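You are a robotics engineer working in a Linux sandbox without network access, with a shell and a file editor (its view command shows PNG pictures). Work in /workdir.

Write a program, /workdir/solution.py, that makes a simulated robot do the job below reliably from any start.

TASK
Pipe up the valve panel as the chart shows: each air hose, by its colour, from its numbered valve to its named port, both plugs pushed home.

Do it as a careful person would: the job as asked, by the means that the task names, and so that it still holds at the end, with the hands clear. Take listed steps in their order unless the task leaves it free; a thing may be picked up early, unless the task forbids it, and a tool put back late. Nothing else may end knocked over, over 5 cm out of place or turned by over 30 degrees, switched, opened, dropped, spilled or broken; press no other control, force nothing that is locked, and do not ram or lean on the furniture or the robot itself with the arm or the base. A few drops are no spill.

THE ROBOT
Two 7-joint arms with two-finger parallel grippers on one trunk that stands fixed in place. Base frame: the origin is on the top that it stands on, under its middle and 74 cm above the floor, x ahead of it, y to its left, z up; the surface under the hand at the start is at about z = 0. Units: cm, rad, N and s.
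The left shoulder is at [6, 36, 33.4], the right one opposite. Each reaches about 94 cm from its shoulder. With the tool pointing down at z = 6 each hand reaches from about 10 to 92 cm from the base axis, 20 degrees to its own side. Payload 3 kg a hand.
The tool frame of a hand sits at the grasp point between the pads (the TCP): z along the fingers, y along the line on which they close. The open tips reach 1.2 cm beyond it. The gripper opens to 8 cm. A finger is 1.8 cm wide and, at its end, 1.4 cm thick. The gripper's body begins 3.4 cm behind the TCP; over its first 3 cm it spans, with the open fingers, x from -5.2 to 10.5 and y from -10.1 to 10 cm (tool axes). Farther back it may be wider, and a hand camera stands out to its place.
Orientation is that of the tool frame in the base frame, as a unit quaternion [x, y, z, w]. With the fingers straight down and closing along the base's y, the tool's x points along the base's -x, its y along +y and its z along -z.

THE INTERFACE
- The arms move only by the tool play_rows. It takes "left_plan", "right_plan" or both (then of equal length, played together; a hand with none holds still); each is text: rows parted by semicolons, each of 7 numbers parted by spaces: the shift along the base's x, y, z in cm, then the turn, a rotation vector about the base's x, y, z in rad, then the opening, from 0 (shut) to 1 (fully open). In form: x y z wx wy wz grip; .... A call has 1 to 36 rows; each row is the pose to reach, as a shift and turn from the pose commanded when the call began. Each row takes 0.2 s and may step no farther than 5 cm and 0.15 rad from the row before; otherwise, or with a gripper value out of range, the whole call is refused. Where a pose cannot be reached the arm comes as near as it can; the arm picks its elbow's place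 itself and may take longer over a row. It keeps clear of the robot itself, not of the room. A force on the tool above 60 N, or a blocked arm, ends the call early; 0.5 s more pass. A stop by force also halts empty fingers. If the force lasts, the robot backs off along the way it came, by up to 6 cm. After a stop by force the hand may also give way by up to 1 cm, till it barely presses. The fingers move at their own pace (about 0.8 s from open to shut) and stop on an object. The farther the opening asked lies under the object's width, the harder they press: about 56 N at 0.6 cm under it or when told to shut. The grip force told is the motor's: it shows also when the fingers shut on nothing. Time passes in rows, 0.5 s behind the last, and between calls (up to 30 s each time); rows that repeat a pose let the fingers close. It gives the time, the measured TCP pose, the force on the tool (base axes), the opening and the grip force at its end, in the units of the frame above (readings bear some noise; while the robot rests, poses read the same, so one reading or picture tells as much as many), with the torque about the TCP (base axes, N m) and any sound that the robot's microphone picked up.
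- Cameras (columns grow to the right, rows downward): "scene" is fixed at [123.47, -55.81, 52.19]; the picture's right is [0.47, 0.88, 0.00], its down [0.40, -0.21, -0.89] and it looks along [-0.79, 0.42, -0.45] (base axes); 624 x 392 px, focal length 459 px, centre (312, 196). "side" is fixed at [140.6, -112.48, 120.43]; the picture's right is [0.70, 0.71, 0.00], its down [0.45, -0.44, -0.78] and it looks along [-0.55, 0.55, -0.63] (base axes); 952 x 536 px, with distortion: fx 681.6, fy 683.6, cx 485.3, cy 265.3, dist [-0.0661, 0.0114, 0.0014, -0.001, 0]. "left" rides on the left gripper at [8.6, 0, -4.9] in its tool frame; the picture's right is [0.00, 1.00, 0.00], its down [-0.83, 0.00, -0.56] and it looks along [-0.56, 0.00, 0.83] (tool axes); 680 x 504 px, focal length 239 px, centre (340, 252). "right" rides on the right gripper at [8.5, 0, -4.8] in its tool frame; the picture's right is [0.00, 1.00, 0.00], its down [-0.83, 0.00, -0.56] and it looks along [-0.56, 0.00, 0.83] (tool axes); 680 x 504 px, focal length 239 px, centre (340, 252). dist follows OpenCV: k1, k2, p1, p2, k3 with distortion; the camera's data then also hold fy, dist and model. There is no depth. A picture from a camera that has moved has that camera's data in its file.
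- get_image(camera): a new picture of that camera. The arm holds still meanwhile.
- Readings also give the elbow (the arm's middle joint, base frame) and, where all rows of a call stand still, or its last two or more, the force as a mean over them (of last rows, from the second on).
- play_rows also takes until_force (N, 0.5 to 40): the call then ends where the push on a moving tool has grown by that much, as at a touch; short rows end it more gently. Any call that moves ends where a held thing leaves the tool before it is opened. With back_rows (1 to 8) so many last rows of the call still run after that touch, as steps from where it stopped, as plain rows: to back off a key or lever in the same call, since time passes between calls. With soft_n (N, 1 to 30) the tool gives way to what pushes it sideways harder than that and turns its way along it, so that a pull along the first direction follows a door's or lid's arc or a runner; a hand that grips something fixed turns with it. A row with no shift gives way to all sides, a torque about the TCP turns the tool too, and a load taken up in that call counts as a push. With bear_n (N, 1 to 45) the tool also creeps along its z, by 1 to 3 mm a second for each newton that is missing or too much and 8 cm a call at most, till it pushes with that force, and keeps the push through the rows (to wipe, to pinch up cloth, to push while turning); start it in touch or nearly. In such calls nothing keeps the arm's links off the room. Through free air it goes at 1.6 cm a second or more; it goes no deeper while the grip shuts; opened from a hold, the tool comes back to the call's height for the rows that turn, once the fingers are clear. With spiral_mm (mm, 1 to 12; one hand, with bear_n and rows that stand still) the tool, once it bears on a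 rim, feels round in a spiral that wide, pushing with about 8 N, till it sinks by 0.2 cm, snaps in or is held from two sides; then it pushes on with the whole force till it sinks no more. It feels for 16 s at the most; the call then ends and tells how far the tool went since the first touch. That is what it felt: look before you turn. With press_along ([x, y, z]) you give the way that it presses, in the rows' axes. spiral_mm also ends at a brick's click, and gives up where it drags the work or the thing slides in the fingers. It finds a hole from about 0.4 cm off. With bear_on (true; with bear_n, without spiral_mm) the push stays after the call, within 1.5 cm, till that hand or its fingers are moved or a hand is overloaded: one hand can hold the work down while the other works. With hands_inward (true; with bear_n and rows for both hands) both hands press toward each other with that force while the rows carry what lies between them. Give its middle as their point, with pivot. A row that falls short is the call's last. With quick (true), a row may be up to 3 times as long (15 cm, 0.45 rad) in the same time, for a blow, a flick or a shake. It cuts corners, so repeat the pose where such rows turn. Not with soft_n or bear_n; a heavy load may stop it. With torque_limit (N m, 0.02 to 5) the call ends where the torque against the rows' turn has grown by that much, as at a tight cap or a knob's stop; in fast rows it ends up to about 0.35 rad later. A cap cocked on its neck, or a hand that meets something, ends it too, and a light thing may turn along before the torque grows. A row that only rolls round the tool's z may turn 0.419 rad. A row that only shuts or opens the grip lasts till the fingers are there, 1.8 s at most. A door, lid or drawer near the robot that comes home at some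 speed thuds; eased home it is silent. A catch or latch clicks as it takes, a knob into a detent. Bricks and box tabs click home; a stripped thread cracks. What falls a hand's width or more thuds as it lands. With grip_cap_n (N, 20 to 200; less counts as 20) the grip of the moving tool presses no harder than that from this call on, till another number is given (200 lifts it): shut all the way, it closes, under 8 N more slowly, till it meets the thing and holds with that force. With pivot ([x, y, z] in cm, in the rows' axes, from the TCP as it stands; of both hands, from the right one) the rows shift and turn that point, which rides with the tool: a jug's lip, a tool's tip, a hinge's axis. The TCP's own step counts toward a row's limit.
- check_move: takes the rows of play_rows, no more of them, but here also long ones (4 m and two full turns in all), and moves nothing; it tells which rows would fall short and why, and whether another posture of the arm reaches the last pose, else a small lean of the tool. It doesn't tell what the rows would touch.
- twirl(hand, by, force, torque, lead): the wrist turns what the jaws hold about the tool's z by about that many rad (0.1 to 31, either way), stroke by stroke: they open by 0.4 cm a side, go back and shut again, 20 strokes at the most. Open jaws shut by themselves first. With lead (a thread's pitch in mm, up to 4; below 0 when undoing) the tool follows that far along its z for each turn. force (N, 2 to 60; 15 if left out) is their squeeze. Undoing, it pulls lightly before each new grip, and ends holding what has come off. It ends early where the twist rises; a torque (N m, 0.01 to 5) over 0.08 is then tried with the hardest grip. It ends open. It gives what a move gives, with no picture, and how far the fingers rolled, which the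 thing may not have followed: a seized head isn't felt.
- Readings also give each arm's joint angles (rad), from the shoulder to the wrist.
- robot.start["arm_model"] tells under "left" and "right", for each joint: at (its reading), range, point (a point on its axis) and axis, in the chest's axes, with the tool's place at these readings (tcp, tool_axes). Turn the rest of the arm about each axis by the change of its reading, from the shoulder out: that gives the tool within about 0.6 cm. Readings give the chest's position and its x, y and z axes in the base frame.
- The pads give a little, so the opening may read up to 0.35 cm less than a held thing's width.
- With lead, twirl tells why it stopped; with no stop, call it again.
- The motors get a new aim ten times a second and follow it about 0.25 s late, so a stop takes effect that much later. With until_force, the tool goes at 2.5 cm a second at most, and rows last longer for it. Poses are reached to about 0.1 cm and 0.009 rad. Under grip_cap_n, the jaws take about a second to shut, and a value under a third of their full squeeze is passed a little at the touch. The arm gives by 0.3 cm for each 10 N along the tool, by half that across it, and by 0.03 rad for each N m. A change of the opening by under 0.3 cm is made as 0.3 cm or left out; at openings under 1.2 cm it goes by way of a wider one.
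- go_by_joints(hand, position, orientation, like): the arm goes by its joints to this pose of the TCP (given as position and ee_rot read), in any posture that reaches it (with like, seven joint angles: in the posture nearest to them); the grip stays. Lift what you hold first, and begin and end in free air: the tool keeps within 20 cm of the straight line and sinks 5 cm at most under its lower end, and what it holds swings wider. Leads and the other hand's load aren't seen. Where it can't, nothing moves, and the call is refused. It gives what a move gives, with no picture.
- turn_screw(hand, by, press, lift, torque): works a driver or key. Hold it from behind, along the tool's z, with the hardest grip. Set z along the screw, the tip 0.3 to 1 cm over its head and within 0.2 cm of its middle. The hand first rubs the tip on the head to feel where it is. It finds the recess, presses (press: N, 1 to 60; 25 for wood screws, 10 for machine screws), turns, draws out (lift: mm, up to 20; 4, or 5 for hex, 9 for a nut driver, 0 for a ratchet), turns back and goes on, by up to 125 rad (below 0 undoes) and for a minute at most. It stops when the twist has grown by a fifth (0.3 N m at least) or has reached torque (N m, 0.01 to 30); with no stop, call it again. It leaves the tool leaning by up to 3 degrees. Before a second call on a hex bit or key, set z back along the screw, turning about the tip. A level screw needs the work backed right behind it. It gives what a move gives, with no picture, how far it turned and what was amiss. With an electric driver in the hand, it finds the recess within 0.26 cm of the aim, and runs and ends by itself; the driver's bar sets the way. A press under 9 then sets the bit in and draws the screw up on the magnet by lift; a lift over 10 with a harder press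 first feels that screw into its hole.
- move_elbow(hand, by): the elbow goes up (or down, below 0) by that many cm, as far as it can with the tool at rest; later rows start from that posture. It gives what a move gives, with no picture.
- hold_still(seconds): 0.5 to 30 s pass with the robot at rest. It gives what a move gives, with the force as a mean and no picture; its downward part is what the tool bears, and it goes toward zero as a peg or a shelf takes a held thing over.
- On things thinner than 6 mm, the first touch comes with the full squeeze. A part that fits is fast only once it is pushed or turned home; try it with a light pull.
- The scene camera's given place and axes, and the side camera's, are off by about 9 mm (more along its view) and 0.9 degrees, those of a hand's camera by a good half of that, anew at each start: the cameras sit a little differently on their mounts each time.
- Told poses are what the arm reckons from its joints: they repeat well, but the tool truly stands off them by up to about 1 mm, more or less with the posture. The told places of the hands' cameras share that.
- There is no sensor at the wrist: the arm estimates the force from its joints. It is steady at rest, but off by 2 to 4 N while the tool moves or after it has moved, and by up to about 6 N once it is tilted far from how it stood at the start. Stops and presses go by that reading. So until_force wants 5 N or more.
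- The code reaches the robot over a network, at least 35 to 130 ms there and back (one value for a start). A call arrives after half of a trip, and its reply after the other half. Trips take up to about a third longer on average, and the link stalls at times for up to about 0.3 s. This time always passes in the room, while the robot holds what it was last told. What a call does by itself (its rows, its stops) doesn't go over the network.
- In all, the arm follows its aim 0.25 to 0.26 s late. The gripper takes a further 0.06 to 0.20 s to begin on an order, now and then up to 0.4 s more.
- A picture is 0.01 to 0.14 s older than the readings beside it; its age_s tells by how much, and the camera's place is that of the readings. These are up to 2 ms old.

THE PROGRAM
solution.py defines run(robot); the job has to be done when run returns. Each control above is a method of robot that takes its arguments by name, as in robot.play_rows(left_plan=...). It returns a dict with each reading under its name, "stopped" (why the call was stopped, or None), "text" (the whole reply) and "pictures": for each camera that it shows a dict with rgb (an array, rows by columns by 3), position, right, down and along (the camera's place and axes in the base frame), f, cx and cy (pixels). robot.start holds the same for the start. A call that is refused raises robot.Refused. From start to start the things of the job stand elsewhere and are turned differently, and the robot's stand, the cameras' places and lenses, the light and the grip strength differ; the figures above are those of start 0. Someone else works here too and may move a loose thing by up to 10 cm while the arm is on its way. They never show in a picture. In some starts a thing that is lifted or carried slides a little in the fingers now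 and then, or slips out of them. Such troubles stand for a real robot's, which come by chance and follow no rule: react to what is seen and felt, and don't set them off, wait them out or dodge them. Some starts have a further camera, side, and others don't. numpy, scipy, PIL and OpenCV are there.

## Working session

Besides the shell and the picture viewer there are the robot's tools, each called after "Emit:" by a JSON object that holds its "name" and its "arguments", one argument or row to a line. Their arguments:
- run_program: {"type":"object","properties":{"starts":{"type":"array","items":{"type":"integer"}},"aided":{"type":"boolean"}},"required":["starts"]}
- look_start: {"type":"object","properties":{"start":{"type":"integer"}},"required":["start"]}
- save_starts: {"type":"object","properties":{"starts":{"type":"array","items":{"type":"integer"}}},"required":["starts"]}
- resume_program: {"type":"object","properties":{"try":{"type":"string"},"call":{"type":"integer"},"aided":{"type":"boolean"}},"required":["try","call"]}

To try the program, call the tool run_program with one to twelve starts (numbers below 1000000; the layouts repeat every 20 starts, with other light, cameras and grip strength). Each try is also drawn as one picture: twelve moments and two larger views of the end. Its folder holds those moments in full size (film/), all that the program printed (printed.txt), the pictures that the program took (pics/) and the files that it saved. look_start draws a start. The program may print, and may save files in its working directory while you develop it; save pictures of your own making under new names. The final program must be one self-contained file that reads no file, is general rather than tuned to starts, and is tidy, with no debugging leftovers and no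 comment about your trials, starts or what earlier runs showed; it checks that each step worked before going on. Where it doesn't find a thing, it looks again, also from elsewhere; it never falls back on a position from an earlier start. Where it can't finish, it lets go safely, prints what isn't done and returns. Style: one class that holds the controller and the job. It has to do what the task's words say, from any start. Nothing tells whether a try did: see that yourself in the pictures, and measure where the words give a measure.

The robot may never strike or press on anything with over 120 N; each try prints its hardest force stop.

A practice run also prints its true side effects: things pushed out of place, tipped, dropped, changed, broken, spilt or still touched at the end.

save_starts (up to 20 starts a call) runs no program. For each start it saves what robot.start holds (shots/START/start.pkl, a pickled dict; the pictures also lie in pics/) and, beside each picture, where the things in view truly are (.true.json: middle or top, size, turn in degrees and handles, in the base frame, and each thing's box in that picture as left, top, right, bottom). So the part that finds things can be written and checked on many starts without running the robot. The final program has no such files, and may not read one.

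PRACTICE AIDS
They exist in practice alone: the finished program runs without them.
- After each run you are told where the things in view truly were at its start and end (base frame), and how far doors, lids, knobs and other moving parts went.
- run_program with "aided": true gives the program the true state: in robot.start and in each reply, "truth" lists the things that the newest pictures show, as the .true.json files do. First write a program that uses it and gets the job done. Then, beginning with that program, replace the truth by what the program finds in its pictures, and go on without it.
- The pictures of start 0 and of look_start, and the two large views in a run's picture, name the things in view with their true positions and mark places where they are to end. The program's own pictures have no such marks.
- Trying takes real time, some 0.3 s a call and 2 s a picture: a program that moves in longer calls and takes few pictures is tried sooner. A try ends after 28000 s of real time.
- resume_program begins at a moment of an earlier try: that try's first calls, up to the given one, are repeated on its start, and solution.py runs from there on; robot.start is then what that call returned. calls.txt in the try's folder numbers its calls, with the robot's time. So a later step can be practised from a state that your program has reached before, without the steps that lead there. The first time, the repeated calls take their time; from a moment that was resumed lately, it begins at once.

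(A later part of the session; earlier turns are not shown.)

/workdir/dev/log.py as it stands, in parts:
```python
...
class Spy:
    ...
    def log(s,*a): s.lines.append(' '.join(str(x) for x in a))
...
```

Emit:
{"name": "run_program", "arguments": {
  "starts": [3,0,13,8,5,12,4,1,14,16],
  "aided": true
}}

```text
start 3: the program ran to its end; ended at 1109 s after 555 calls; force stops 0; side effects: none; picture: runs/011_start3/film.png
truly, at the start (base frame, cm): blue air hose middle [29.0, -16.6, -0.2]; blue hose plug middle [25.8, 13.8, 0.1], turned -152.0 degrees; blue hose plug middle [37.7, -46.7, 0.1], turned -14.0 degrees; red air hose middle [18.9, 10.0, -0.3]; red hose plug middle [23.9, 40.9, 0.1], turned -171.0 degrees; red hose plug middle [17.1, -20.9, 0.1], turned 171.0 degrees; yellow air hose middle [36.0, 7.3, -0.2]; yellow hose plug middle [41.4, 38.6, 0.1], turned 31.0 degrees; yellow hose plug middle [28.6, -23.4, 0.1], turned -112.0 degrees; green air hose middle [28.4, 4.3, -0.3]; green hose plug middle [32.6, 34.4, 0.1], turned -47.0 degrees; green hose plug middle [23.3, -26.5, 0.1], turned -175.0 degrees; black air hose middle [38.2, -4.4, -0.2]; black hose plug middle [35.1, 23.8, 0.1], turned -49.0 degrees; black hose plug middle [37.2, -33.7, 0.1], turned -138.0 degrees; white air hose middle [22.4, -6.2, -0.3]
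truly, at the end (base frame, cm): blue air hose middle [32.3, 1.1, 1.6]; blue hose plug middle [44.5, 24.8, 3.3], turned -94.0 degrees; blue hose plug middle [41.0, -17.7, 3.3], turned 88.0 degrees; red air hose middle [24.0, 10.5, 0.9]; red hose plug middle [41.7, -9.3, 3.3], turned -168.0 degrees; yellow air hose middle [29.5, 5.2, 1.0]; yellow hose plug middle [43.8, 16.4, 3.4], turned -148.0 degrees; yellow hose plug middle [41.3, -13.5, 3.3], turned 96.0 degrees; green air hose middle [29.5, -4.6, 0.9]; green hose plug middle [43.4, 12.2, 3.3], turned 53.0 degrees; green hose plug middle [40.3, -26.0, 3.3], turned -137.0 degrees; black air hose middle [29.8, -5.9, 1.5]; black hose plug middle [43.1, 8.0, 3.3], turned -64.0 degrees; black hose plug middle [40.7, -21.8, 3.3], turned -96.0 degrees; white air hose middle [22.2, 2.4, 0.5]; white hose plug middle [42.8, 3.9, 3.3], turned 79.0 degrees
seated 11 setbacks [0 0 0 0 0 0 0 0 0 0 0 0 2 2] rounds 21 cpu 49

start 0: the program crashed; ended at 100 s after 66 calls; force stops 0; side effects: none; picture: runs/011_start0/film.png
truly, at the start (base frame, cm): blue air hose middle [56.4, -13.7, 0.4]; blue hose plug middle [28.4, -7.1, 1.3], turned 91.0 degrees; blue hose plug middle [85.1, -17.2, 0.7], turned 36.0 degrees; red air hose middle [42.5, -22.5, 0.3]; red hose plug middle [11.4, -16.2, 0.7], turned -65.0 degrees; red hose plug middle [73.6, -28.7, 0.7], turned 157.0 degrees; yellow air hose middle [40.9, 1.5, 0.3]; yellow hose plug middle [9.7, 4.9, 0.7], turned -73.0 degrees; yellow hose plug middle [72.0, -4.1, 0.7], turned -113.0 degrees; green air hose middle [47.2, -19.5, 0.3]; green hose plug middle [16.1, -15.8, 0.7], turned -38.0 degrees; green hose plug middle [77.6, -19.9, 0.7],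 turned -65.0 degrees; black air hose middle [51.6, -6.1, 0.3]; black hose plug middle [22.7, 2.5, 0.7], turned 34.0 degrees; black hose plug middle [82.7, -6.5, 0.7], turned -47.0 degrees; white air hose middle [48.1, -23.1, 0.5]
truly, at the end (base frame, cm): blue air hose middle [56.4, -13.7, 0.4]; blue hose plug middle [28.4, -7.1, 1.3], turned 91.0 degrees; blue hose plug middle [85.1, -17.2, 0.7], turned 36.0 degrees; red air hose middle [42.5, -22.5, 0.3]; red hose plug middle [11.4, -16.2, 0.7], turned -65.0 degrees; red hose plug middle [73.6, -28.7, 0.7], turned 157.0 degrees; yellow air hose middle [40.9, 1.5, 0.3]; yellow hose plug middle [9.7, 4.9, 0.7], turned -73.0 degrees; yellow hose plug middle [72.0, -4.1, 0.7], turned -113.0 degrees; green air hose middle [47.2, -19.5, 0.3]; green hose plug middle [16.1, -15.8, 0.7], turned -38.0 degrees; green hose plug middle [77.6, -19.9, 0.7], turned -65.0 degrees; black air hose middle [51.6, -6.1, 0.3]; black hose plug middle [22.7, 2.5, 0.7], turned 34.0 degrees; black hose plug middle [82.7, -6.5, 0.7], turned -47.0 degrees; white air hose middle [48.1, -23.1, 0.5]
seated 0 setbacks [0 0 0 0 0 0 0 0 0 0 0 0 0 0] rounds 0 cpu 7
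Traceback (most recent call last):
  File "solution.py", line 1293, in run
    j.pipe_up()
    ~~~~~~~~~^^
  File "solution.py", line 1218, in pipe_up
    self.study_chart()
    ~~~~~~~~~~~~~~~~^^
  File "solution.py", line 920, in study_chart
    raise RuntimeError("the chart could not be read")
RuntimeError: the chart could not be read

start 13: the program ran to its end; ended at 1108 s after 534 calls; force stops 0; side effects: none; picture: runs/011_start13/film.png
truly, at the start (base frame, cm): blue air hose middle [39.0, -0.8, -0.2]; blue hose plug middle [29.9, 28.1, 0.1], turned -135.0 degrees; blue hose plug middle [38.1, -32.0, 0.1], turned 3.0 degrees; red air hose middle [16.2, -9.9, -0.2]; red hose plug middle [17.4, 17.1, 0.1], turned -62.0 degrees; red hose plug middle [17.5, -39.2, 0.1], turned -42.0 degrees; yellow air hose middle [34.9, -12.0, -0.2]; yellow hose plug middle [35.3, 17.3, 0.1], turned -37.0 degrees; yellow hose plug middle [37.1, -42.9, 0.1], turned -157.0 degrees; green air hose middle [27.3, -4.6, -0.2]; green hose plug middle [22.2, 26.3, 0.1], turned -17.0 degrees; green hose plug middle [31.9, -35.7, 0.1], turned -140.0 degrees; black air hose middle [43.5, -13.4, -0.2]; black hose plug middle [39.6, 18.1, 0.1], turned -98.0 degrees; black hose plug middle [46.6, -44.9, 0.1], turned -3.0 degrees; white air hose middle [22.3, -19.5, -0.2]
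truly, at the end (base frame, cm): blue air hose middle [34.4, -2.0, 1.4]; blue hose plug middle [37.1, 17.0, 0.1], turned -150.0 degrees; blue hose plug middle [27.6, -17.6, 0.4], turned -133.0 degrees; red air hose middle [23.5, -7.5, 0.8]; red hose plug middle [41.6, 15.6, 3.4], turned 68.0 degrees; red hose plug middle [17.4, -37.6, 0.1], turned 145.0 degrees; yellow air hose middle [30.2, -7.2, 0.9]; yellow hose plug middle [42.2, 11.4, 3.4], turned 69.0 degrees; yellow hose plug middle [46.6, -18.2, 3.4], turned 130.0 degrees; green air hose middle [30.3, -21.5, 0.7]; green hose plug middle [24.6, 5.9, 0.1], turned 176.0 degrees; green hose plug middle [48.4, -30.7, 3.4], turned -98.0 degrees; black air hose middle [21.1, -50.1, -0.1]; black hose plug middle [18.6, -18.7, 0.2], turned -85.0 degrees; black hose plug middle [18.9, -81.4, -0.9], turned -108.0 degrees; white air hose middle [24.8, -21.2, 0.7]
seated 6 setbacks [4 0 0 0 1 0 0 0 0 2 0 0 2 0] rounds 23 cpu 71

start 8: the program ran to its end; ended at 1130 s after 568 calls; force stops 0; side effects: none; picture: runs/011_start8/film.png
truly, at the start (base frame, cm): blue air hose middle [43.4, 5.6, -0.2]; blue hose plug middle [52.5, 35.7, 0.1], turned -44.0 degrees; blue hose plug middle [36.1, -25.1, 0.1], turned 15.0 degrees; red air hose middle [12.6, 7.0, -0.2]; red hose plug middle [25.4, 34.3, 0.1], turned -56.0 degrees; red hose plug middle [0.6, -21.1, 0.1], turned -47.0 degrees; yellow air hose middle [39.1, -0.1, 0.1]; yellow hose plug middle [39.3, 27.0, 0.2], turned -41.0 degrees; yellow hose plug middle [25.5, -27.3, 0.1], turned -59.0 degrees; green air hose middle [19.5, 5.5, -0.2]; green hose plug middle [35.1, 32.2, 0.1], turned -17.0 degrees; green hose plug middle [16.9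, -23.2, 0.1], turned -140.0 degrees; black air hose middle [38.1, -1.9, -0.2]; black hose plug middle [44.7, 29.1, 0.1], turned 49.0 degrees; black hose plug middle [31.4, -32.9, 0.1], turned 101.0 degrees; white air hose middle [23.6, 14.1, -0.1]
truly, at the end (base frame, cm): blue air hose middle [30.7, 12.8, 1.1]; blue hose plug middle [30.1, 44.2, 0.2], turned 178.0 degrees; blue hose plug middle [40.3, -13.9, 3.4], turned 77.0 degrees; red air hose middle [21.3, 22.3, 0.1]; red hose plug middle [38.4, 48.7, 0.2], turned -134.0 degrees; red hose plug middle [6.7, -5.8, 0.1], turned 56.0 degrees; yellow air hose middle [39.3, 11.3, 0.3]; yellow hose plug middle [37.5, 37.6, 0.5], turned 58.0 degrees; yellow hose plug middle [41.2, -9.8, 3.4], turned -138.0 degrees; green air hose middle [28.0, 3.0, 0.6]; green hose plug middle [35.8, 31.7, 0.1], turned 110.0 degrees; green hose plug middle [38.4, -22.1, 3.4], turned 127.0 degrees; black air hose middle [33.4, 10.0, 1.0]; black hose plug middle [37.1, 41.1, 0.1], turned 163.0 degrees; black hose plug middle [39.4, -18.0, 3.4], turned 76.0 degrees; white air hose middle [27.9, 15.0, 0.1]
seated 5 setbacks [0 0 0 2 0 0 4 0 0 1 0 0 0 2] rounds 28 cpu 116

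start 5: the program crashed; ended at 97 s after 64 calls; force stops 0; side effects: none; picture: runs/011_start5/film.png
truly, at the start (base frame, cm): blue air hose middle [39.0, -15.0, -0.4]; blue hose plug middle [7.8, -9.9, -0.1], turned 161.0 degrees; blue hose plug middle [69.9, -21.8, -0.1], turned -107.0 degrees; red air hose middle [50.5, -32.7, -0.4]; red hose plug middle [25.4, -15.6, 0.0], turned -33.0 degrees; red hose plug middle [78.4, -34.3, -0.1], turned -83.0 degrees; yellow air hose middle [54.1, -11.2, -0.4]; yellow hose plug middle [25.0, -1.3, -0.1], turned 29.0 degrees; yellow hose plug middle [84.1, -17.7, -0.1], turned 59.0 degrees; green air hose middle [48.4, -17.1, -0.3]; green hose plug middle [17.5, -10.6, -0.1], turned -166.0 degrees; green hose plug middle [79.1, -24.6, -0.1], turned 180.0 degrees; black air hose middle [42.7, -4.5, -0.4]; black hose plug middle [13.4, 2.9, -0.1], turned -71.0 degrees; black hose plug middle [72.3, -8.8, -0.1], turned -93.0 degrees; white air hose middle [44.9, -23.6, -0.4]
truly, at the end (base frame, cm): blue air hose middle [39.0, -15.0, -0.4]; blue hose plug middle [7.8, -9.9, -0.1], turned 161.0 degrees; blue hose plug middle [69.9, -21.8, -0.1], turned -107.0 degrees; red air hose middle [50.5, -32.7, -0.4]; red hose plug middle [25.4, -15.6, 0.0], turned -33.0 degrees; red hose plug middle [78.4, -34.3, -0.1], turned -83.0 degrees; yellow air hose middle [54.1, -11.2, -0.4]; yellow hose plug middle [25.0, -1.3, -0.1], turned 29.0 degrees; yellow hose plug middle [84.1, -17.7, -0.1], turned 59.0 degrees; green air hose middle [48.4, -17.1, -0.3]; green hose plug middle [17.5, -10.6, -0.1], turned -166.0 degrees; green hose plug middle [79.1, -24.6, -0.1], turned 180.0 degrees; black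 air hose middle [42.7, -4.5, -0.4]; black hose plug middle [13.4, 2.9, -0.1], turned -71.0 degrees; black hose plug middle [72.3, -8.8, -0.1], turned -93.0 degrees; white air hose middle [44.9, -23.6, -0.4]
seated 0 setbacks [0 0 0 0 0 0 0 0 0 0 0 0 0 0] rounds 0 cpu 7
Traceback (most recent call last):
  File "solution.py", line 1293, in run
    j.pipe_up()
    ~~~~~~~~~^^
  File "solution.py", line 1218, in pipe_up
    self.study_chart()
    ~~~~~~~~~~~~~~~~^^
  File "solution.py", line 920, in study_chart
    raise RuntimeError("the chart could not be read")
RuntimeError: the chart could not be read

start 12: the program ran to its end; ended at 1121 s after 556 calls; force stops 0; side effects: none; picture: runs/011_start12/film.png
truly, at the start (base frame, cm): blue air hose middle [31.2, -4.9, -0.1]; blue hose plug middle [30.7, 23.2, 0.0], turned -29.0 degrees; blue hose plug middle [24.1, -31.3, 0.0], turned -124.0 degrees; red air hose middle [24.0, 7.1, -0.3]; red hose plug middle [36.0, 35.6, 0.0], turned -29.0 degrees; red hose plug middle [12.3, -21.6, 0.0], turned -40.0 degrees; yellow air hose middle [38.2, -11.3, -0.2]; yellow hose plug middle [39.0, 20.0, 0.0], turned -37.0 degrees; yellow hose plug middle [36.7, -42.3, 0.0], turned 85.0 degrees; green air hose middle [27.0, -17.6, -0.2]; green hose plug middle [21.2, 13.1, 0.1], turned -75.0 degrees; green hose plug middle [23.5, -48.2, 0.0], turned 15.0 degrees; black air hose middle [35.3, -2.6, -0.1]; black hose plug middle [38.6, 25.3, 0.1], turned -143.0 degrees; black hose plug middle [31.5, -31.4, 0.0], turned -133.0 degrees; white air hose middle [22.5, -2.0, -0.2]
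truly, at the end (base frame, cm): blue air hose middle [30.6, -1.2, 0.7]; blue hose plug middle [32.5, 28.5, 0.0], turned -10.0 degrees; blue hose plug middle [41.1, -18.2, 3.3], turned -159.0 degrees; red air hose middle [29.2, 12.8, 0.6]; red hose plug middle [34.7, 42.2, 0.0], turned 91.0 degrees; red hose plug middle [41.9, -9.8, 3.3], turned -58.0 degrees; yellow air hose middle [33.1, 11.8, 0.4]; yellow hose plug middle [39.6, 41.7, 0.0], turned -125.0 degrees; yellow hose plug middle [41.5, -14.0, 3.3], turned 87.0 degrees; green air hose middle [29.5, -10.8, 0.5]; green hose plug middle [44.1, 11.7, 3.3], turned 84.0 degrees; green hose plug middle [25.9, -41.6, 0.0], turned -159.0 degrees; black air hose middle [31.4, 4.1, 0.7]; black hose plug middle [34.2, 35.0, 0.2], turned -10.0 degrees; black hose plug middle [40.7, -22.3, 3.3], turned -97.0 degrees; white air hose middle [27.8, -8.4, 0.4]
seated 7 setbacks [0 0 0 0 2 0 1 0 0 0 2 0 1 1] rounds 21 cpu 57

start 4: the program crashed; ended at 96 s after 65 calls; force stops 0; side effects: none; picture: runs/011_start4/film.png
truly, at the start (base frame, cm): blue air hose middle [42.8, -12.0, 0.0]; blue hose plug middle [72.8, -22.4, 0.3], turned -1.0 degrees; blue hose plug middle [12.8, -1.7, 0.3], turned -4.0 degrees; red air hose middle [46.0, 4.4, 0.0]; red hose plug middle [77.4, 1.6, 0.3], turned 63.0 degrees; red hose plug middle [15.2, 11.3, 0.3], turned -47.0 degrees; yellow air hose middle [63.4, -16.7, 0.1]; yellow hose plug middle [91.1, -29.5, 0.3], turned -62.0 degrees; yellow hose plug middle [32.5, -15.3, 0.3], turned -170.0 degrees; green air hose middle [61.1, -5.5, 0.3]; green hose plug middle [91.0, -15.7, 0.3], turned 46.0 degrees; green hose plug middle [31.2, 4.6, 0.3], turned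 -32.0 degrees; black air hose middle [49.2, -12.7, 0.2]; black hose plug middle [80.0, -17.8, 0.3], turned -91.0 degrees; black hose plug middle [18.2, -7.6, 0.3], turned 40.0 degrees; white air hose middle [46.4, 0.3, 0.0]
truly, at the end (base frame, cm): blue air hose middle [42.8, -12.0, 0.0]; blue hose plug middle [72.8, -22.4, 0.3], turned -1.0 degrees; blue hose plug middle [12.8, -1.7, 0.3], turned -4.0 degrees; red air hose middle [46.0, 4.4, 0.0]; red hose plug middle [77.4, 1.6, 0.3], turned 63.0 degrees; red hose plug middle [15.2, 11.3, 0.3], turned -47.0 degrees; yellow air hose middle [63.4, -16.7, 0.1]; yellow hose plug middle [91.1, -29.5, 0.3], turned -62.0 degrees; yellow hose plug middle [32.5, -15.3, 0.3], turned -170.0 degrees; green air hose middle [61.1, -5.5, 0.3]; green hose plug middle [91.0, -15.7, 0.3], turned 46.0 degrees; green hose plug middle [31.2, 4.6, 0.3], turned -32.0 degrees; black air hose middle [49.2, -12.7, 0.2]; black hose plug middle [80.0, -17.8, 0.3], turned -91.0 degrees; black hose plug middle [18.2, -7.6, 0.3], turned 40.0 degrees; white air hose middle [46.4, 0.3, 0.0]
seated 0 setbacks [0 0 0 0 0 0 0 0 0 0 0 0 0 0] rounds 0 cpu 7
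Traceback (most recent call last):
  File "solution.py", line 1293, in run
    j.pipe_up()
    ~~~~~~~~~^^
  File "solution.py", line 1218, in pipe_up
    self.study_chart()
    ~~~~~~~~~~~~~~~~^^
  File "solution.py", line 920, in study_chart
    raise RuntimeError("the chart could not be read")
RuntimeError: the chart could not be read

start 1: the program crashed; ended at 830 s after 433 calls; force stops 0; side effects: none; picture: runs/011_start1/film.png
truly, at the start (base frame, cm): blue air hose middle [33.5, -12.4, -0.5]; blue hose plug middle [25.5, 18.3, -0.2], turned 130.0 degrees; blue hose plug middle [41.4, -43.1, -0.2], turned -58.0 degrees; red air hose middle [23.8, -12.3, -0.4]; red hose plug middle [10.8, 16.0, -0.2], turned -85.0 degrees; red hose plug middle [33.6, -42.4, -0.2], turned 122.0 degrees; yellow air hose middle [38.9, 2.7, -0.5]; yellow hose plug middle [36.4, 34.3, -0.2], turned -42.0 degrees; yellow hose plug middle [41.4, -28.8, -0.2], turned 180.0 degrees; green air hose middle [23.4, -6.6, -0.2]; green hose plug middle [21.1, 24.1, -0.2], turned -155.0 degrees; green hose plug middle [27.6, -35.6, -0.2], turned -47.0 degrees; black air hose middle [33.5, -5.9, -0.4]; black hose plug middle [31.0, 25.2, -0.2], turned -22.0 degrees; black hose plug middle [38.7, -37.1, -0.2], turned -85.0 degrees; white air hose middle [19.3, -5.6, -0.5]
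truly, at the end (base frame, cm): blue air hose middle [29.1, 3.1, 0.5]; blue hose plug middle [39.2, 25.5, 3.1], turned 32.0 degrees; blue hose plug middle [43.5, -16.9, 3.1], turned 156.0 degrees; red air hose middle [22.9, -3.4, 0.2]; red hose plug middle [9.1, 19.6, -0.2], turned -146.0 degrees; red hose plug middle [42.7, -8.5, 3.1], turned -167.0 degrees; yellow air hose middle [33.1, 10.4, -0.1]; yellow hose plug middle [34.8, 41.4, -0.2], turned 3.0 degrees; yellow hose plug middle [43.1, -12.7, 3.1], turned -87.0 degrees; green air hose middle [26.1, -10.7, 0.3]; green hose plug middle [40.5, 13.0, 3.1], turned 26.0 degrees; green hose plug middle [28.0, -39.5, -0.2], turned -148.0 degrees; black air hose middle [32.5, -13.4, 0.3]; black hose plug middle [40.9, 8.8, 3.1], turned -85.0 degrees; black hose plug middle [37.7, -42.6, -0.2], turned 113.0 degrees; white air hose middle [19.2, -5.7, -0.5]
seated 8 setbacks [0 0 0 0 0 0 0 0 0 0 0 0 0 0] rounds 17 cpu 46
Traceback (most recent call last):
  File "solution.py", line 1293, in run
    j.pipe_up()
    ~~~~~~~~~^^
  File "solution.py", line 1222, in pipe_up
    spot = 0 if any(self.work_on(end) for end in ends) else spot + 1
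                ~~~^^^^^^^^^^^^^^^^^^^^^^^^^^^^^^^^^^^
  File "solution.py", line 1222, in <genexpr>
    spot = 0 if any(self.work_on(end) for end in ends) else spot + 1
                    ~~~~~~~~~~~~^^^^^
  File "solution.py", line 1202, in work_on
    self.setbacks[end.socket] += 0.25 if plan and self.shift(end, plan) else 1
                                                  ~~~~~~~~~~^^^^^^^^^^^
  File "solution.py", line 1168, in shift
    height = self.touch_down(hand, pose)
  File "solution.py", line 815, in touch_down
    self.move(hand, [raised(pose, -0.8 if spare < 0.3 else 0)], 0.15, until_force=7)
    ~~~~~~~~~^^^^^^^^^^^^^^^^^^^^^^^^^^^^^^^^^^^^^^^^^^^^^^^^^^^^^^^^^^^^^^^^^^^^^^^
  File "solution.py", line 713, in move
    self.play(hand, [np.r_[aim - place, turn_between(tool, axes)]
    ~~~~~~~~~^^^^^^^^^^^^^^^^^^^^^^^^^^^^^^^^^^^^^^^^^^^^^^^^^^^^
  File "solution.py", line 706, in play
    self.reply = self.robot.play_rows(**{f"{hand}_plan": plan}, **options)
                 ~~~~~~~~~~~~~~~~~~~~^^^^^^^^^^^^^^^^^^^^^^^^^^^^^^^^^^^^^
  File "solution.py", line 1245, in call
    try: r=getattr(s.r,name)(**kw)
           ~~~~~~~~~~~~~~~~~^^^^^^
Refused: row 1 steps farther than a row can; nothing moved

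start 14: the program ran to its end; ended at 1109 s after 534 calls; force stops 0; side effects: none; picture: runs/011_start14/film.png
truly, at the start (base frame, cm): blue air hose middle [30.3, -12.7, -0.5]; blue hose plug middle [25.4, 17.4, -0.2], turned -1.0 degrees; blue hose plug middle [33.3, -43.1, -0.2], turned 0.0 degrees; red air hose middle [22.0, -12.6, -0.5]; red hose plug middle [18.9, 18.0, -0.2], turned 110.0 degrees; red hose plug middle [25.3, -42.7, -0.2], turned -147.0 degrees; yellow air hose middle [38.6, -23.2, -0.5]; yellow hose plug middle [32.9, 7.9, -0.2], turned 102.0 degrees; yellow hose plug middle [39.2, -54.2, -0.2], turned 18.0 degrees; green air hose middle [30.7, -21.3, -0.4]; green hose plug middle [25.8, 9.7, -0.2], turned -111.0 degrees; green hose plug middle [32.5, -52.7, -0.2], turned 24.0 degrees; black air hose middle [42.1, -9.1, -0.5]; black hose plug middle [37.5, 22.2, -0.2], turned 136.0 degrees; black hose plug middle [46.6, -40.4, -0.2], turned 142.0 degrees; white air hose middle [26.3, -27.4, -0.4]
truly, at the end (base frame, cm): blue air hose middle [29.6, -8.7, 0.0]; blue hose plug middle [23.8, 21.5, -0.2], turned 11.0 degrees; blue hose plug middle [47.2, -28.8, 3.1], turned -83.0 degrees; red air hose middle [31.7, -17.5, 1.1]; red hose plug middle [40.8, 9.0, 3.1], turned 123.0 degrees; red hose plug middle [36.2, -48.0, -0.1], turned -66.0 degrees; yellow air hose middle [36.1, -15.9, 0.9]; yellow hose plug middle [41.5, 4.9, 3.1], turned -10.0 degrees; yellow hose plug middle [46.5, -24.7, 3.1], turned 80.0 degrees; green air hose middle [31.4, -22.4, 0.1]; green hose plug middle [42.2, 0.8, 3.1], turned -35.0 degrees; green hose plug middle [32.7, -53.0, -0.2], turned 98.0 degrees; black air hose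 middle [35.2, -4.9, 0.5]; black hose plug middle [42.9, -3.4, 3.1], turned -81.0 degrees; black hose plug middle [24.9, -23.4, 0.0], turned -62.0 degrees; white air hose middle [30.4, -30.4, 0.1]
seated 7 setbacks [0 0 3 0 0 0 4 1 0 0 4 0 0 0] rounds 28 cpu 92

start 16: the program ran to its end; ended at 1105 s after 568 calls; force stops 0; side effects: none; picture: runs/011_start16/film.png
truly, at the start (base frame, cm): blue air hose middle [29.8, -7.0, -0.3]; blue hose plug middle [28.8, 22.4, 0.0], turned -26.0 degrees; blue hose plug middle [34.1, -37.0, 0.0], turned -18.0 degrees; red air hose middle [20.3, -16.5, -0.3]; red hose plug middle [16.3, 14.9, 0.0], turned 138.0 degrees; red hose plug middle [26.2, -47.3, 0.0], turned 178.0 degrees; yellow air hose middle [34.5, -15.9, -0.1]; yellow hose plug middle [32.4, 13.5, 0.1], turned -123.0 degrees; yellow hose plug middle [43.6, -45.9, 0.0], turned 50.0 degrees; green air hose middle [26.4, 0.1, 0.0]; green hose plug middle [15.3, 27.7, 0.1], turned -63.0 degrees; green hose plug middle [34.4, -29.3, 0.0], turned 25.0 degrees; black air hose middle [37.6, 3.4, -0.3]; black hose plug middle [33.4, 34.9, 0.0], turned 81.0 degrees; black hose plug middle [41.7, -28.0, 0.0], turned 92.0 degrees; white air hose middle [26.0, -9.3, -0.3]
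truly, at the end (base frame, cm): blue air hose middle [29.5, -1.3, 0.6]; blue hose plug middle [40.3, 24.3, 3.3], turned 94.0 degrees; blue hose plug middle [35.0, -30.9, 0.0], turned -172.0 degrees; red air hose middle [26.5, -4.6, 0.7]; red hose plug middle [40.8, 20.2, 3.3], turned -65.0 degrees; red hose plug middle [24.0, -35.4, 0.0], turned 167.0 degrees; yellow air hose middle [30.8, -3.4, 0.7]; yellow hose plug middle [41.5, 16.0, 3.3], turned 44.0 degrees; yellow hose plug middle [46.1, -13.6, 3.3], turned -105.0 degrees; green air hose middle [25.3, -1.6, 0.1]; green hose plug middle [14.0, 18.5, 0.2], turned -99.0 degrees; green hose plug middle [32.2, -30.7, 0.1], turned 14.0 degrees; black air hose middle [31.4, -5.4, 1.0]; black hose plug middle [42.8, 7.7, 3.3], turned -81.0 degrees; black hose plug middle [47.4, -21.9, 3.3], turned -82.0 degrees; white air hose middle [28.9, -15.0, 0.5]
seated 8 setbacks [0 0 0 0 0 0 3 0 0 3 0 5 0 0] rounds 26 cpu 67
```

```bash
cd /workdir; rm -rf runs/011*/pics; cat > tmp/s.py <<'E'
import sys,re
def f1(s): return re.sub(r'(-?\d+\.\d)\d*',r'\1',s)
for f in sys.argv[1:]:
    print('==',f); cur=''
    for l in open(f'/workdir/runs/{f}/log.txt'):
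        if 'REFUSED' in l: cur+='R'
        if l[0]!='#':
            if 'stopped' in l and 'as much as' not in l and 'sank' not in l: cur+=' !%s:'%l.split()[0]+l[l.index('stopped'):].split(':',1)[-1][:45]
            continue
        w=re.sub(r'[\[\]()]',' ',l).split()[1:]; k=w[1]; x=w[2:]
        tilt=' T'+w[w.index('tilt')+1] if 'tilt' in w and abs(float(w[w.index('tilt')+1])-90)>4 else ''
        if k=='WORK':
            print(cur) if cur else 0
            cur='%s %s %s%s (%.0f,%.0f,%.1f)'%(w[0],x[-1],x[0][:3],x[1],float(x[2]),-float(x[3]),float(x[4]))+(' d'+x[5] if float(x[5])>.15 else '')+(' L'+x[6] if abs(int(x[6])-66)>4 else '')+('' if x[7]=='True' else ' blk')+(' %s%s'%(x[8][0],x[9][1:]) if len(x)>10 else '')
        elif k=='shift': cur+=' S:'+('none' if x[0]=='None' else '%s b%s k%s l%s (%.0f,%.0f)'%(x[0][0],x[1],f1(x[2]),f1(x[3]),float(x[5]),-float(x[6])))
        elif k=='close': cur+=' closeNone' if x[0]=='None' else ' D'+x[0] if x[1] in('True','False') and float(x[0])>.15 else ''
        elif k=='stereo': cur+=' z%s p%s'%(x[1],x[2])+tilt if float(x[1])>.25 else ''
        elif k=='touch': cur+=(' h'+f1(x[0]) if abs(float(x[0]))>.15 else '')+' w'+f1(x[1])
        elif k=='carried': cur+=('' if x[0]=='True' else ' LOST/STOP@'+w[0]+' w'+x[1])+(tilt if ' S:' not in cur else '')
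        elif k=='felt': cur+=' f'+f1(x[2])
        elif k=='push': cur+=' P'+x[0] if x[4]=='True' else ''
        elif k=='failed': cur+=' x@'+w[0]
        elif k=='seated': cur+=' OK'
        else: cur+=' '+' '.join(w[1:5])
    print(cur)
E
python3 tmp/s.py 011_start3 011_start13 011_start8 011_start12
```

```text
== 011_start3
66 t98 bla10 (59,3,-1.0) S:r b23 k-1.1 l0.0 (-8,17) w0.4
83 t132 ora6 (3,13,1.5) r.32 w1.4 f0.9 x@106 f0.8 P28 OK
117 t199 bla4 (2,9,2.2) S:l b9 k1.1 l-0.3 (2,7) w0.4
139 t249 bla4 (2,15,2.0) l.32 w1.4 f0.8 x@163 f0.8 P28 OK
174 t322 bla10 (47,13,-0.1) d0.17 l.32 D0.23 z1.17 p0.10 T98 h1.2 w1.4 f0.8 P28 OK
195 t362 yel8 (49,14,-1.8) l.22 h0.4 w1.5 f1.0 x@218 f1.0 P28 OK
228 t427 whi5 (1,20,1.6) r.32 w1.4 f0.9 P28 OK
254 t485 gre11 (53,18,-1.7) l.32 w1.4 f1. P28 OK
278 t540 blu9 (72,2,-1.3) r.38 w1.4 f1. P28 OK
304 t601 red7 (48,25,-0.9) l.32 w1.4 f1.0 P20 OK
328 t663 gre3 (-3,15,1.4) r.32 w1.4 f0.9 P35 OK
354 t721 blu0 (12,21,1.6) r.32 w1.4 f0.9 x@377 f0.8 P28 OK
388 t792 ora12 (65,12,-1.1) S:r b0 k0 l-0.3 (12,-7)R w1.4
410 t833 yel2 (-14,5,1.4) r.38 w1.4 f0.9 P28 OK
432 t884 ora12 (76,6,-1.3) S:r b0 k0 l0.0 (-1,-4)RRRRRR
450 t907 whi13 (67,19,-1.4) S:l b7 k-1.1 l-0.3 (-19,-4)R h1.2 w0.0
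469 t940 ora12 (76,6,-1.3) S:r b0 k0 l-0.3 (0,-4) w1.4
488 t977 ora12 (76,2,-1.2) r.38 cannot follow
501 t994 whi13 (67,19,-1.4) S:l b7 k-1.1 l-0.3 (-19,-3) h1.3 w7.6
516 t1021 ora12 (76,2,-1.2) blk S:r b0 k0 l0.3 (3,7) w1.4
536 t1062 whi13 (67,19,-1.4) S:l b23 k0 l0.3 (-18,-5) w0.4
== 011_start13
70 t102 bla4 (2,3,1.5) d0.23 S:r b57 k-0.8 l0.6 (12,15) w0.3
86 t133 yel2 (2,7,0.8) r.50 w1.4 f0.8 x@111 f0.8 P35 OK
123 t198 bla4 (16,2,1.3) d0.18 S:r b57 k0 l-0.0 (12,15)RRRR
140 t223 bla4 (16,3,1.4) d0.16 S:r b57 k0 l-0.3 (12,15) w0.3
159 t267 ora6 (1,13,1.5) r.32 w1.4 f0.5 P45 OK
184 t332 blu9 (51,11,-1.8) r.32 h0.7 w1.2
199 t354 bla4 (34,6,1.1) d0.17 L59 S:r b28 k0 l0.0 (8,6) w0.3
218 t394 yel8 (62,14,-1.7) l.50 h0.5 w1.4 f0.6 P35 OK
244 t453 ora12 (51,1,-1.6) d0.43 S:l b12 k0 l-0.0 (-6,13) w0.3
258 t485 ora12 (42,9,-0.5) r.32 z0.32 p-0.34 cannot follow
270 t505 blu9 (51,12,-1.7) blk S:r b0 k0 l-0.3 (7,1)RRRRR
288 t532 ora12 (42,9,-0.5) blk S:l b0 k0 l-0.0 (4,6) h0.5 w1.4
309 t573 gre11 (53,18,-1.3) l.32 w1.4 f0.7 P35 OK
330 t626 ora12 (47,13,-1.3) r.32 h0.6 w1.3 f-0.0 x@348 f-0.0 x@353 f0.4 x@366 f-0.1 x@371 f0.3 x@376
386 t775 whi5 (5,22,1.6) r.32 w1.4 f0.5 x@409 f0.8 x@422 f0.7 P35 OK
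434 t876 blu9 (51,11,-1.8) S:r b19 k-1.1 l0.3 (-17,9) w0.3
450 t915 blu0 (2,5,1.9) S:l b34 k0 l0.0 (12,15) closeNone
462 t940 blu0 (2,4,1.9) S:l b34 k0 l0.0 (12,15) closeNone
468 t956 ora12 (51,7,-1.1) S:l b7 k0 l0.3 (12,7) w0.4
484 t998 red1 (-1,24,0.5) r.32 w1.4 f0.7 P35 OK
509 t1057 blu0 (2,4,1.9) d0.30 S:l b41 k-0.8 l0.0 (19,4) h0.5 w0.0
525 t1089 blu0 (2,5,1.9) d0.36 S:l b41 k-0.4 l-0.3 (13,5) closeNone
531 t1099 blu9 (35,20,-1.1) L39 l.32
== 011_start8
60 t83 bla4 (-0,6,1.6) S:l b0 k0.4 l0.6 (-7,7) w1.4
77 t114 blu9 (55,3,-1.7) S:l b34 k1.1 l0.6 (-12,15) h0.4 w0.6
96 t155 blu9 (40,3,-1.1) S:l b57 k0 l-0.0 (-15,11) h0.1 w0.4
112 t185 bla10 (36,6,-1.0) S:r b12 k0 l0.0 (-4,6) h0.2 w0.4
131 t222 yel8 (59,12,-2.0) r.50 h0.2 w1.4 f0.9 P28 OK
151 t259 blu9 (25,2,-0.8) S:r b23 k0 l0.3 (-14,1) h0.1 w0.4
169 t299 blu9 (10,4,-1.1) S:l b23 k0 l0.3 (-19,4) h0.1 w0.4
190 t346 ora6 (-1,14,1.6) l.32RRR cannot follow
205 t364 gre3 (-1,16,1.1) r.32 h1.3 w2.3
222 t392 bla10 (34,15,-1.3) l.32 h0.7 w1.4 f0.8 P41 OK
250 t454 ora12 (62,20,-1.7) S:l b9 k0 l0.0 (-19,-2) h0.1 w0.4
266 t491 ora12 (44,18,-1.1) l.32 h0.1 w1.4 f0.6 P28 OK
287 t536 ora6 (-1,13,1.6) blk S:r b0 k0 l-0.0 (4,-2) h1.6 w2.3
302 t563 gre3 (-1,15,1.2) blk S:l b0 k0 l-0.0 (-13,-5) h1.5 w2.3
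314 t584 whi13 (50,24,-1.7) S:l b0 k-0.4 l-0.0 (-6,-3) h0.1 w1.4
329 t618 whi13 (45,21,-2.2) S:l b0 k0 l-0.0 (-4,-1) w1.4
345 t653 whi13 (41,20,-2.4) S:l b0 k0 l-0.0 (4,-1) w1.4
361 t690 gre11 (57,22,-0.8) S:l b0 k-0.4 l0.3 (-19,-0) w1.4
376 t725 whi13 (45,19,-2.3) S:l b0 k0 l0.3 (-4,-1) w1.4
392 t761 whi13 (42,18,-2.3) S:l b0 k0 l-0.0 (2,4) w1.4
408 t796 gre11 (38,22,0.1) l.32 w1.4 f0.6 P28 OK
429 t842 ora6 (-1,13,1.6) r.32 h1.6 w2.3
447 t869 whi13 (45,21,-2.3) S:r b0 k0 l0.3 (-4,0) h0.1 w1.4
463 t903 blu9 (-6,10,-0.5) L29 l.32 h0.6 w1.4 T82 f0.4 x@491 f0.8 P45 OK
505 t1002 whi13 (41,22,-2.6) S:l b0 k0 l-0.3 (3,-2) h0.1 w1.4
521 t1037 whi13 (46,20,-2.4) S:l b0 k0 l0.3 (-3,3) w1.4
536 t1069 ora6 (-1,13,1.6) blk S:l b0 k0 l0.0 (4,-2)RRRR h1.5 w2.3
554 t1093 red1 (-2,26,0.9) S:l b5 k-0.4 l0.6 (-16,-10) w0.4
== 011_start12
53 t79 yel2 (5,7,1.6) S:l b5 k1.1 l-0.3 (-19,0) w0.4
74 t121 ora12 (60,5,-1.3) S:r b28 k0 l0.0 (-17,9) w0.4
94 t160 yel8 (48,3,-1.4) S:l b23 k-1.1 l0.6 (-7,18) w0.4
113 t198 bla4 (-3,6,1.1) d0.21 S:l b0 k-0.8 l0.0 (-13,4) h0.8 w2.7
127 t224 bla10 (58,9,-1.6) S:l b0 k0.8 l0.0 (-18,7) h0.6 w2.8
139 t245 yel8 (37,10,-0.7) l.32 h0.7 w1.4 f0.7 P45 OK
163 t288 ora12 (42,10,-1.0) l.32 h1.1 w2.2
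176 t305 blu9 (58,16,-1.9) l.32 w1.4 f0.7 P35 OK
198 t353 bla10 (58,8,-1.4) S:l b0 k0.8 l-0.3 (-12,8) w2.6
210 t374 bla4 (-4,6,1.3) d0.16 S:l b0 k0.4 l0.3 (-12,7) h0.6 w1.5 LOST/STOP@222 w1.66
227 t406 ora12 (42,11,-0.7) blk S:l b0 k0 l0.0 (-2,7) h0.6 w1.4
242 t438 whi13 (60,20,-1.4) S:l b5 k-0.4 l0.6 (-13,-4) w0.4
261 t478 whi13 (54,20,-2.7) l.22 w1.3 f1.1 x@284 f1.1 x@297 f1.4 x@310 f1.2 x@323 f0.6 x@336
346 t663 bla10 (50,9,-1.6) d0.22 S:r b12 k-0.8 l-0.3 (0,14) w0.4
367 t710 ora12 (41,12,-0.6) l.32 z0.29 p-0.10 h0.9 w1.4 f0.8 P35 OK
392 t770 ora6 (-2,11,1.4) r.32 h1.1 w2.2
408 t799 ora6 (-2,11,1.4) blk S:r b0 k0 l0.3 (12,7) h1.1 w1.1
426 t832 whi5 (4,23,1.7) r.32 w1.4 f0.8 P35 OK
448 t883 gre3 (12,24,1.8) r.32 w1.4 f0.8 x@471 f0.5 P35 OK
483 t955 bla10 (49,15,-0.8) l.32 h0.6 w1.4 f0.9 P41 OK
509 t1018 red7 (50,29,-2.1) l.38 w1.4 f0.9 x@532 f0.9 x@545 f0.9 P35 OK
```

```bash
cd /workdir && cat > tmp/l.sh <<'E'
#!/bin/bash
# l.sh folder from to [pattern]
awk -v a=$2 -v b=$3 '{n=($1=="#")?$2:$1} n>=a&&n<=b' /workdir/runs/$1/log.txt | grep -E "${4:-.}" | sed 's/ q \[[^]]*\]//; s/stopped in row.*hand)://; s/; the commanded.*//; s/the force on the tool changed.*/touch/; s/  */ /g' | cut -c1-150
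E
chmod +x tmp/l.sh; tmp/l.sh 011_start3 96 113 '^#'; tmp/l.sh 011_start3 105 110 '^[0-9]'; tmp/l.sh 011_start12 270 290 '^#'; tmp/l.sh 011_start12 520 550 '^#.*(felt|fail|push 4[15]|True)';  tmp/l.sh 011_start1 427 440; tmp/l.sh 011_start0 50 70
```

```text
# 96 felt 0 [0.08 0.97 0.15]
# 97 push 20 [ 5.4 -19.53 2.8 ] False
# 98 push 28 [ 3.1 -28.34 0.5 ] False
# 99 push 35 [ 2.35 -35.13 0.6 ] False
# 100 push 41 [ 1.1 -39.54 0.6 ] False
# 101 push 45 [ 2.79 -44.32 1.3 ] False
# 102 push 45 [ -1.1 -43.33 -2.2 ] False
# 103 push 45 [ -0.27 -43.66 0.6 ] False
# 106 failed
# 109 felt 0.35 [ 0.05 0.88 -0. ]
# 110 push 20 [ 6.28 -16.75 2.7 ] False
# 111 push 28 [ 3.39 -26.91 -0.7 ] True
107 180.2 play r [39.09, -0.13, 4.31] F [0.3, 1.4, 0.4] w 1.49 
108 180.9 play r [39.46, -0.03, 4.53] F [-0.5, 1.1, 0.2] w 1.49 
109 187.4 play r [40.92, -0.21, 4.18] F [-1.1, 0.5, 0.5] w 1.49 {'bear_n': 12, 'spiral_mm': 5} it sank and bears again, or is held from two sides
110 189.0 play r [41.19, -0.23, 4.22] F [-17.7, -3.8, 2.9] w 1.49 {'bear_n': 20} 
# 271 touch 0.09 1.33
# 272 carried True 1.33
# 274 felt 0 [-0.04 1.16 0.17]
# 275 push 20 [ -9.95 -19.46 4.6 ] False
# 276 push 28 [ -6.58 -29.18 4.2 ] False
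# 277 push 35 [ -2.8 -34.94 0.3 ] False
# 278 push 41 [ -3.68 -40.35 1.2 ] False
# 279 push 45 [ -2.58 -43.36 1.2 ] False
# 280 push 45 [ 0.57 -43.75 -1. ] False
# 281 push 45 [ 0.2 -44.09 0.9 ] False
# 284 failed
# 287 felt 0.35 [0.04 1.16 0.16]
# 288 push 20 [-10.45 -20.52 6.1 ] False
# 289 push 28 [ -5.52 -29.78 2.5 ] False
# 290 push 35 [ -2.42 -35.81 0.9 ] False
# 520 carried True 1.49 inhand (0.79 0.02 -0.85) tilt 90
# 522 felt 0 [-0.05 0.94 0.19] inhand (0.71 0.05 -0.87) tilt 88
# 526 push 41 [ -3.62 -40.95 1.4 ] False inhand (0.69 -0.04 -0.89) tilt 87
# 527 push 45 [ 0.66 -42.54 0.7 ] False inhand (0.68 -0.04 -0.89) tilt 87
# 528 push 45 [ -2.29 -45.34 2.2 ] False inhand (0.67 -0.03 -0.89) tilt 87
# 529 push 45 [ 0.72 -44.24 -0.8 ] False inhand (0.77 -0.03 -0.89) tilt 87
# 532 failed inhand (0.79 0.00 -0.83) tilt 88
# 535 felt 0.35 [0.03 0.93 0.16] inhand (0.73 0.02 -0.84) tilt 88
# 539 push 41 [ -2.54 -40.74 1.6 ] False inhand (0.78 0.03 -0.88) tilt 87
# 540 push 45 [ -1.57 -45.47 2.1 ] False inhand (0.77 0.03 -0.88) tilt 87
# 541 push 45 [ -1.02 -44.91 -0.4 ] False inhand (0.77 0.03 -0.88) tilt 87
# 542 push 45 [ -1.44 -47.77 0.4 ] False inhand (0.76 0.02 -0.88) tilt 87
# 545 failed inhand (0.79 -0.04 -0.93) tilt 89
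# 548 felt -0.35 [0.05 0.91 0.14] inhand (0.75 0.02 -0.92) tilt 90
427 822.0 go_b l [24.2, 71.83, 57.13] F [-0.4, -1.6, 0.4] w 2.38 dq 0.04 
428 825.1 go_b r [62.82, -13.67, 32.75] F [-0.3, 0.3, 1.8] w 2.38 dq 0.01 
429 827.1 go_b r [15.4, 22.3, 9.6] F [1.0, -0.7, 0.8] w 2.38 dq 0.04 
430 pic 59 right close_look/shift
# 430 close [-0.02 -0.02 0.12]
431 829.0 play r [15.6, 23.17, 7.34] F [0.0, -0.2, 0.5] w 3.38 
432 830.1 play r [15.6, 23.17, 7.23] F [0.0, -0.3, 0.8] w 3.38 {'until_force': 7} 
433 play_rows right REFUSED row 1 steps farther than a row can; nothing moved 0
50 85.8 go_b r [50.12, 5.31, 38.69] F [0.6, -0.3, -0.2] w 7.99 dq 0.01 
51 pic 16 right look_at/study_chart
52 87.2 go_b r [58.13, -7.27, 24.71] F [0.6, -1.1, 0.0] w 7.99 dq 0.02 
53 pic 17 right look_at/study_chart
54 89.1 go_b r [63.11, 3.63, 36.73] F [0.4, 0.5, 0.1] w 7.99 dq 0.01 
55 pic 18 right look_at/study_chart
56 90.6 go_b r [74.05, -9.03, 22.65] F [-0.1, -0.7, 0.1] w 7.99 dq 0.02 
57 pic 19 right look_at/study_chart
58 92.9 go_b r [51.41, 2.11, 40.54] F [0.5, -0.9, 0.0] w 7.99 dq 0.01 
59 94.1 go_b r [44.55, 2.81, 43.73] F [1.2, -0.6, -0.3] w 7.99 dq 0.01 
60 pic 20 right look_at/study_chart
61 95.5 go_b r [52.52, -9.78, 29.73] F [0.4, 0.5, 0.8] w 7.99 dq 0.05 
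62 pic 21 right look_at/study_chart
63 97.4 go_b r [56.81, -2.92, 48.76] F [0.1, -0.7, -0.9] w 7.99 dq 0.04 
64 pic 22 right look_at/study_chart
65 99.5 go_b r [64.74, -15.46, 34.81] F [0.0, 0.3, 0.6] w 7.99 dq 0.06 
66 pic 23 right look_at/study_chart
```

```bash
cd /workdir && cat > tmp/ins.py <<'E'
import sys,re,glob
rows=[]
for f in sorted(glob.glob('/workdir/runs/%s_*/log.txt'%sys.argv[1])):
    for l in open(f):
        if l[0]!='#': continue
        w=re.sub(r'[\[\]()]',' ',l).split()[1:]; k=w[1]; x=w[2:]
        if k=='WORK': nm=f.split('start')[1].split('/')[0]+':'+x[0][:3]+x[1]+(x[8][0]+x[9][1:] if len(x)>10 else '')
        if k=='carried': wd=x[1]
        t=w[w.index('tilt')+1] if 'tilt' in w else '-'
        if k=='carried': t0=t
        if k=='felt': rows.append([nm,wd,'%+.2f %.2f %+.2f'%tuple(map(float,x[1:4])),t0,t,'x'])
        if k=='push': rows[-1][4]=t; rows[-1][5]=x[0] if x[4]=='True' else 'X'
for k in range(0,len(rows),3): print(' | '.join(' '.join(r) for r in rows[k:k+3]))
E
python3 tmp/ins.py 011
```

```text
1:gre3r.32 1.48 -0.06 0.91 +0.13 90 90 28 | 1:blu0r.32 1.48 -0.08 0.84 +0.11 90 90 28 | 1:ora6l.32 1.48 +0.06 0.83 -0.03 - - 35
1:blu9l.32 1.48 -0.07 0.88 +0.13 90 89 28 | 1:bla4l.32 1.51 -0.03 0.51 +0.31 81 80 X | 1:bla4l.32 1.51 -0.01 0.74 +0.26 81 82 X
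1:bla4l.32 1.51 -0.01 0.83 +0.13 81 88 41 | 1:yel8l.32 1.51 -0.03 0.93 -0.44 94 91 28 | 1:ora12l.38 1.33 +0.01 1.25 +0.18 - - 35
1:red7l.32 1.48 -0.02 0.88 +0.08 90 90 28 | 12:yel8l.32 1.44 +0.19 0.79 +0.17 89 89 45 | 12:blu9l.32 1.49 +0.02 0.74 +0.18 90 89 35
12:whi13l.22 1.33 -0.04 1.16 +0.17 - - X | 12:whi13l.22 1.33 +0.04 1.16 +0.16 - - X | 12:whi13l.22 1.33 -0.03 1.42 +0.07 - - X
12:whi13l.22 1.33 -0.03 1.26 +0.12 - - X | 12:whi13l.22 1.33 -0.00 0.67 -0.11 - - X | 12:ora12l.32 1.46 -0.00 0.82 +0.12 - - 35
12:whi5r.32 1.49 +0.01 0.84 +0.17 - - 35 | 12:gre3r.32 1.49 +0.07 0.85 +0.24 90 87 X | 12:gre3r.32 1.49 +0.00 0.53 +0.19 90 88 35
12:bla10l.32 1.48 -0.12 0.93 +0.12 93 89 41 | 12:red7l.38 1.49 -0.05 0.94 +0.19 90 87 X | 12:red7l.38 1.49 +0.03 0.93 +0.16 90 87 X
12:red7l.38 1.49 +0.05 0.91 +0.14 90 89 35 | 13:yel2r.50 1.45 +0.02 0.83 +0.13 90 87 X | 13:yel2r.50 1.45 -0.01 0.80 +0.09 90 89 35
13:ora6r.32 1.45 -0.04 0.54 +0.12 - - 45 | 13:yel8l.50 1.45 -0.08 0.60 +0.09 90 88 35 | 13:gre11l.32 1.43 -0.13 0.77 +0.04 93 90 35
13:ora12r.32 1.38 -0.34 -0.08 -0.21 - - x | 13:ora12r.32 1.38 +0.23 -0.09 +0.81 - - x | 13:ora12r.32 1.38 -0.05 0.41 -0.64 - - X
13:ora12r.32 1.38 +0.13 -0.15 +1.33 - - x | 13:ora12r.32 1.38 -0.11 0.38 -0.47 - - x | 13:whi5r.32 1.45 -0.07 0.52 +0.14 - - X
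13:whi5r.32 1.45 -0.03 0.80 +0.12 - - X | 13:whi5r.32 1.45 -0.03 0.79 +0.05 - - 35 | 13:red1r.32 1.45 +0.03 0.78 +0.09 91 89 35
14:gre3r.32 1.40 -0.03 0.91 +0.03 90 91 20 | 14:blu9l.32 1.40 -0.05 1.08 -0.11 90 90 20 | 14:whi5l.32 1.46 -0.09 1.06 +0.01 - - 20
14:yel2r.22 1.43 -0.37 0.10 +0.40 96 101 x | 14:yel2r.22 1.43 +0.24 0.17 +0.75 96 103 x | 14:yel2r.22 1.43 -0.04 0.17 -0.12 96 103 x
14:yel2r.22 1.43 +0.24 0.17 +1.13 96 103 x | 14:yel2r.22 1.43 -0.09 0.19 -0.21 96 103 x | 14:yel8r.32 1.43 -0.00 1.02 -0.06 90 91 20
14:yel2r.32 1.43 -0.03 1.00 +0.03 90 90 20 | 14:red1r.32 1.46 +0.04 1.05 +0.07 89 88 28 | 14:bla4r.32 1.46 +0.01 1.46 +0.02 90 89 x
16:yel2l.32 1.46 +0.02 0.99 +0.14 89 88 35 | 16:blu0r.32 1.44 -0.01 0.81 +0.03 92 91 28 | 16:yel8l.32 1.41 -0.15 0.96 +0.09 90 91 28
16:bla10l.32 1.44 +0.13 1.35 +0.26 87 89 28 | 16:whi13l.50 1.46 +0.02 0.99 +0.15 - - 20 | 16:red1r.32 1.46 +0.05 0.92 +0.12 90 88 28
16:ora6l.32 1.46 +0.04 0.52 +0.27 - - X | 16:ora6l.32 1.46 -0.01 0.54 +0.21 - - X | 16:ora6l.32 1.46 +0.07 0.63 +0.10 - - X
16:ora6l.32 1.46 -0.00 0.59 +0.16 - - X | 16:ora6l.32 1.46 +0.08 0.03 -0.10 - - x | 16:ora6l.32 1.48 -0.01 0.87 +0.10 - - 45
16:bla4r.32 1.46 +0.05 1.06 +0.09 89 88 28 | 3:ora6r.32 1.49 +0.08 0.97 +0.15 - - X | 3:ora6r.32 1.49 +0.05 0.88 -0.00 - - 28
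3:bla4l.32 1.49 +0.01 0.85 +0.04 89 87 X | 3:bla4l.32 1.49 +0.03 0.84 -0.03 89 89 28 | 3:bla10l.32 1.46 -0.05 0.82 +0.08 91 90 28
3:yel8l.22 1.49 +0.07 1.01 +0.05 86 87 X | 3:yel8l.22 1.49 -0.03 1.01 +0.00 86 88 28 | 3:whi5r.32 1.46 +0.02 0.96 +0.01 - - 28
3:gre11l.32 1.49 +0.04 1.00 +0.04 90 88 28 | 3:blu9r.38 1.49 +0.04 1.00 +0.10 89 88 28 | 3:red7l.32 1.49 -0.07 1.01 -0.00 90 89 20
3:gre3r.32 1.49 +0.08 0.94 +0.07 90 88 35 | 3:blu0r.32 1.49 +0.05 0.97 +0.06 90 87 X | 3:blu0r.32 1.49 +0.02 0.86 -0.03 90 89 28
3:yel2r.38 1.49 +0.10 0.97 +0.04 90 88 28 | 8:yel8r.50 1.49 -0.05 0.93 +0.26 90 89 28 | 8:bla10l.32 1.45 +0.06 0.81 +0.33 89 89 41
8:ora12l.32 1.49 -0.05 0.64 +0.12 - - 28 | 8:gre11l.32 1.45 -0.01 0.69 +0.14 91 90 28 | 8:blu9l.32 1.45 +0.02 0.43 +0.42 82 83 X
8:blu9l.32 1.45 +0.02 0.88 +0.29 82 88 45
```

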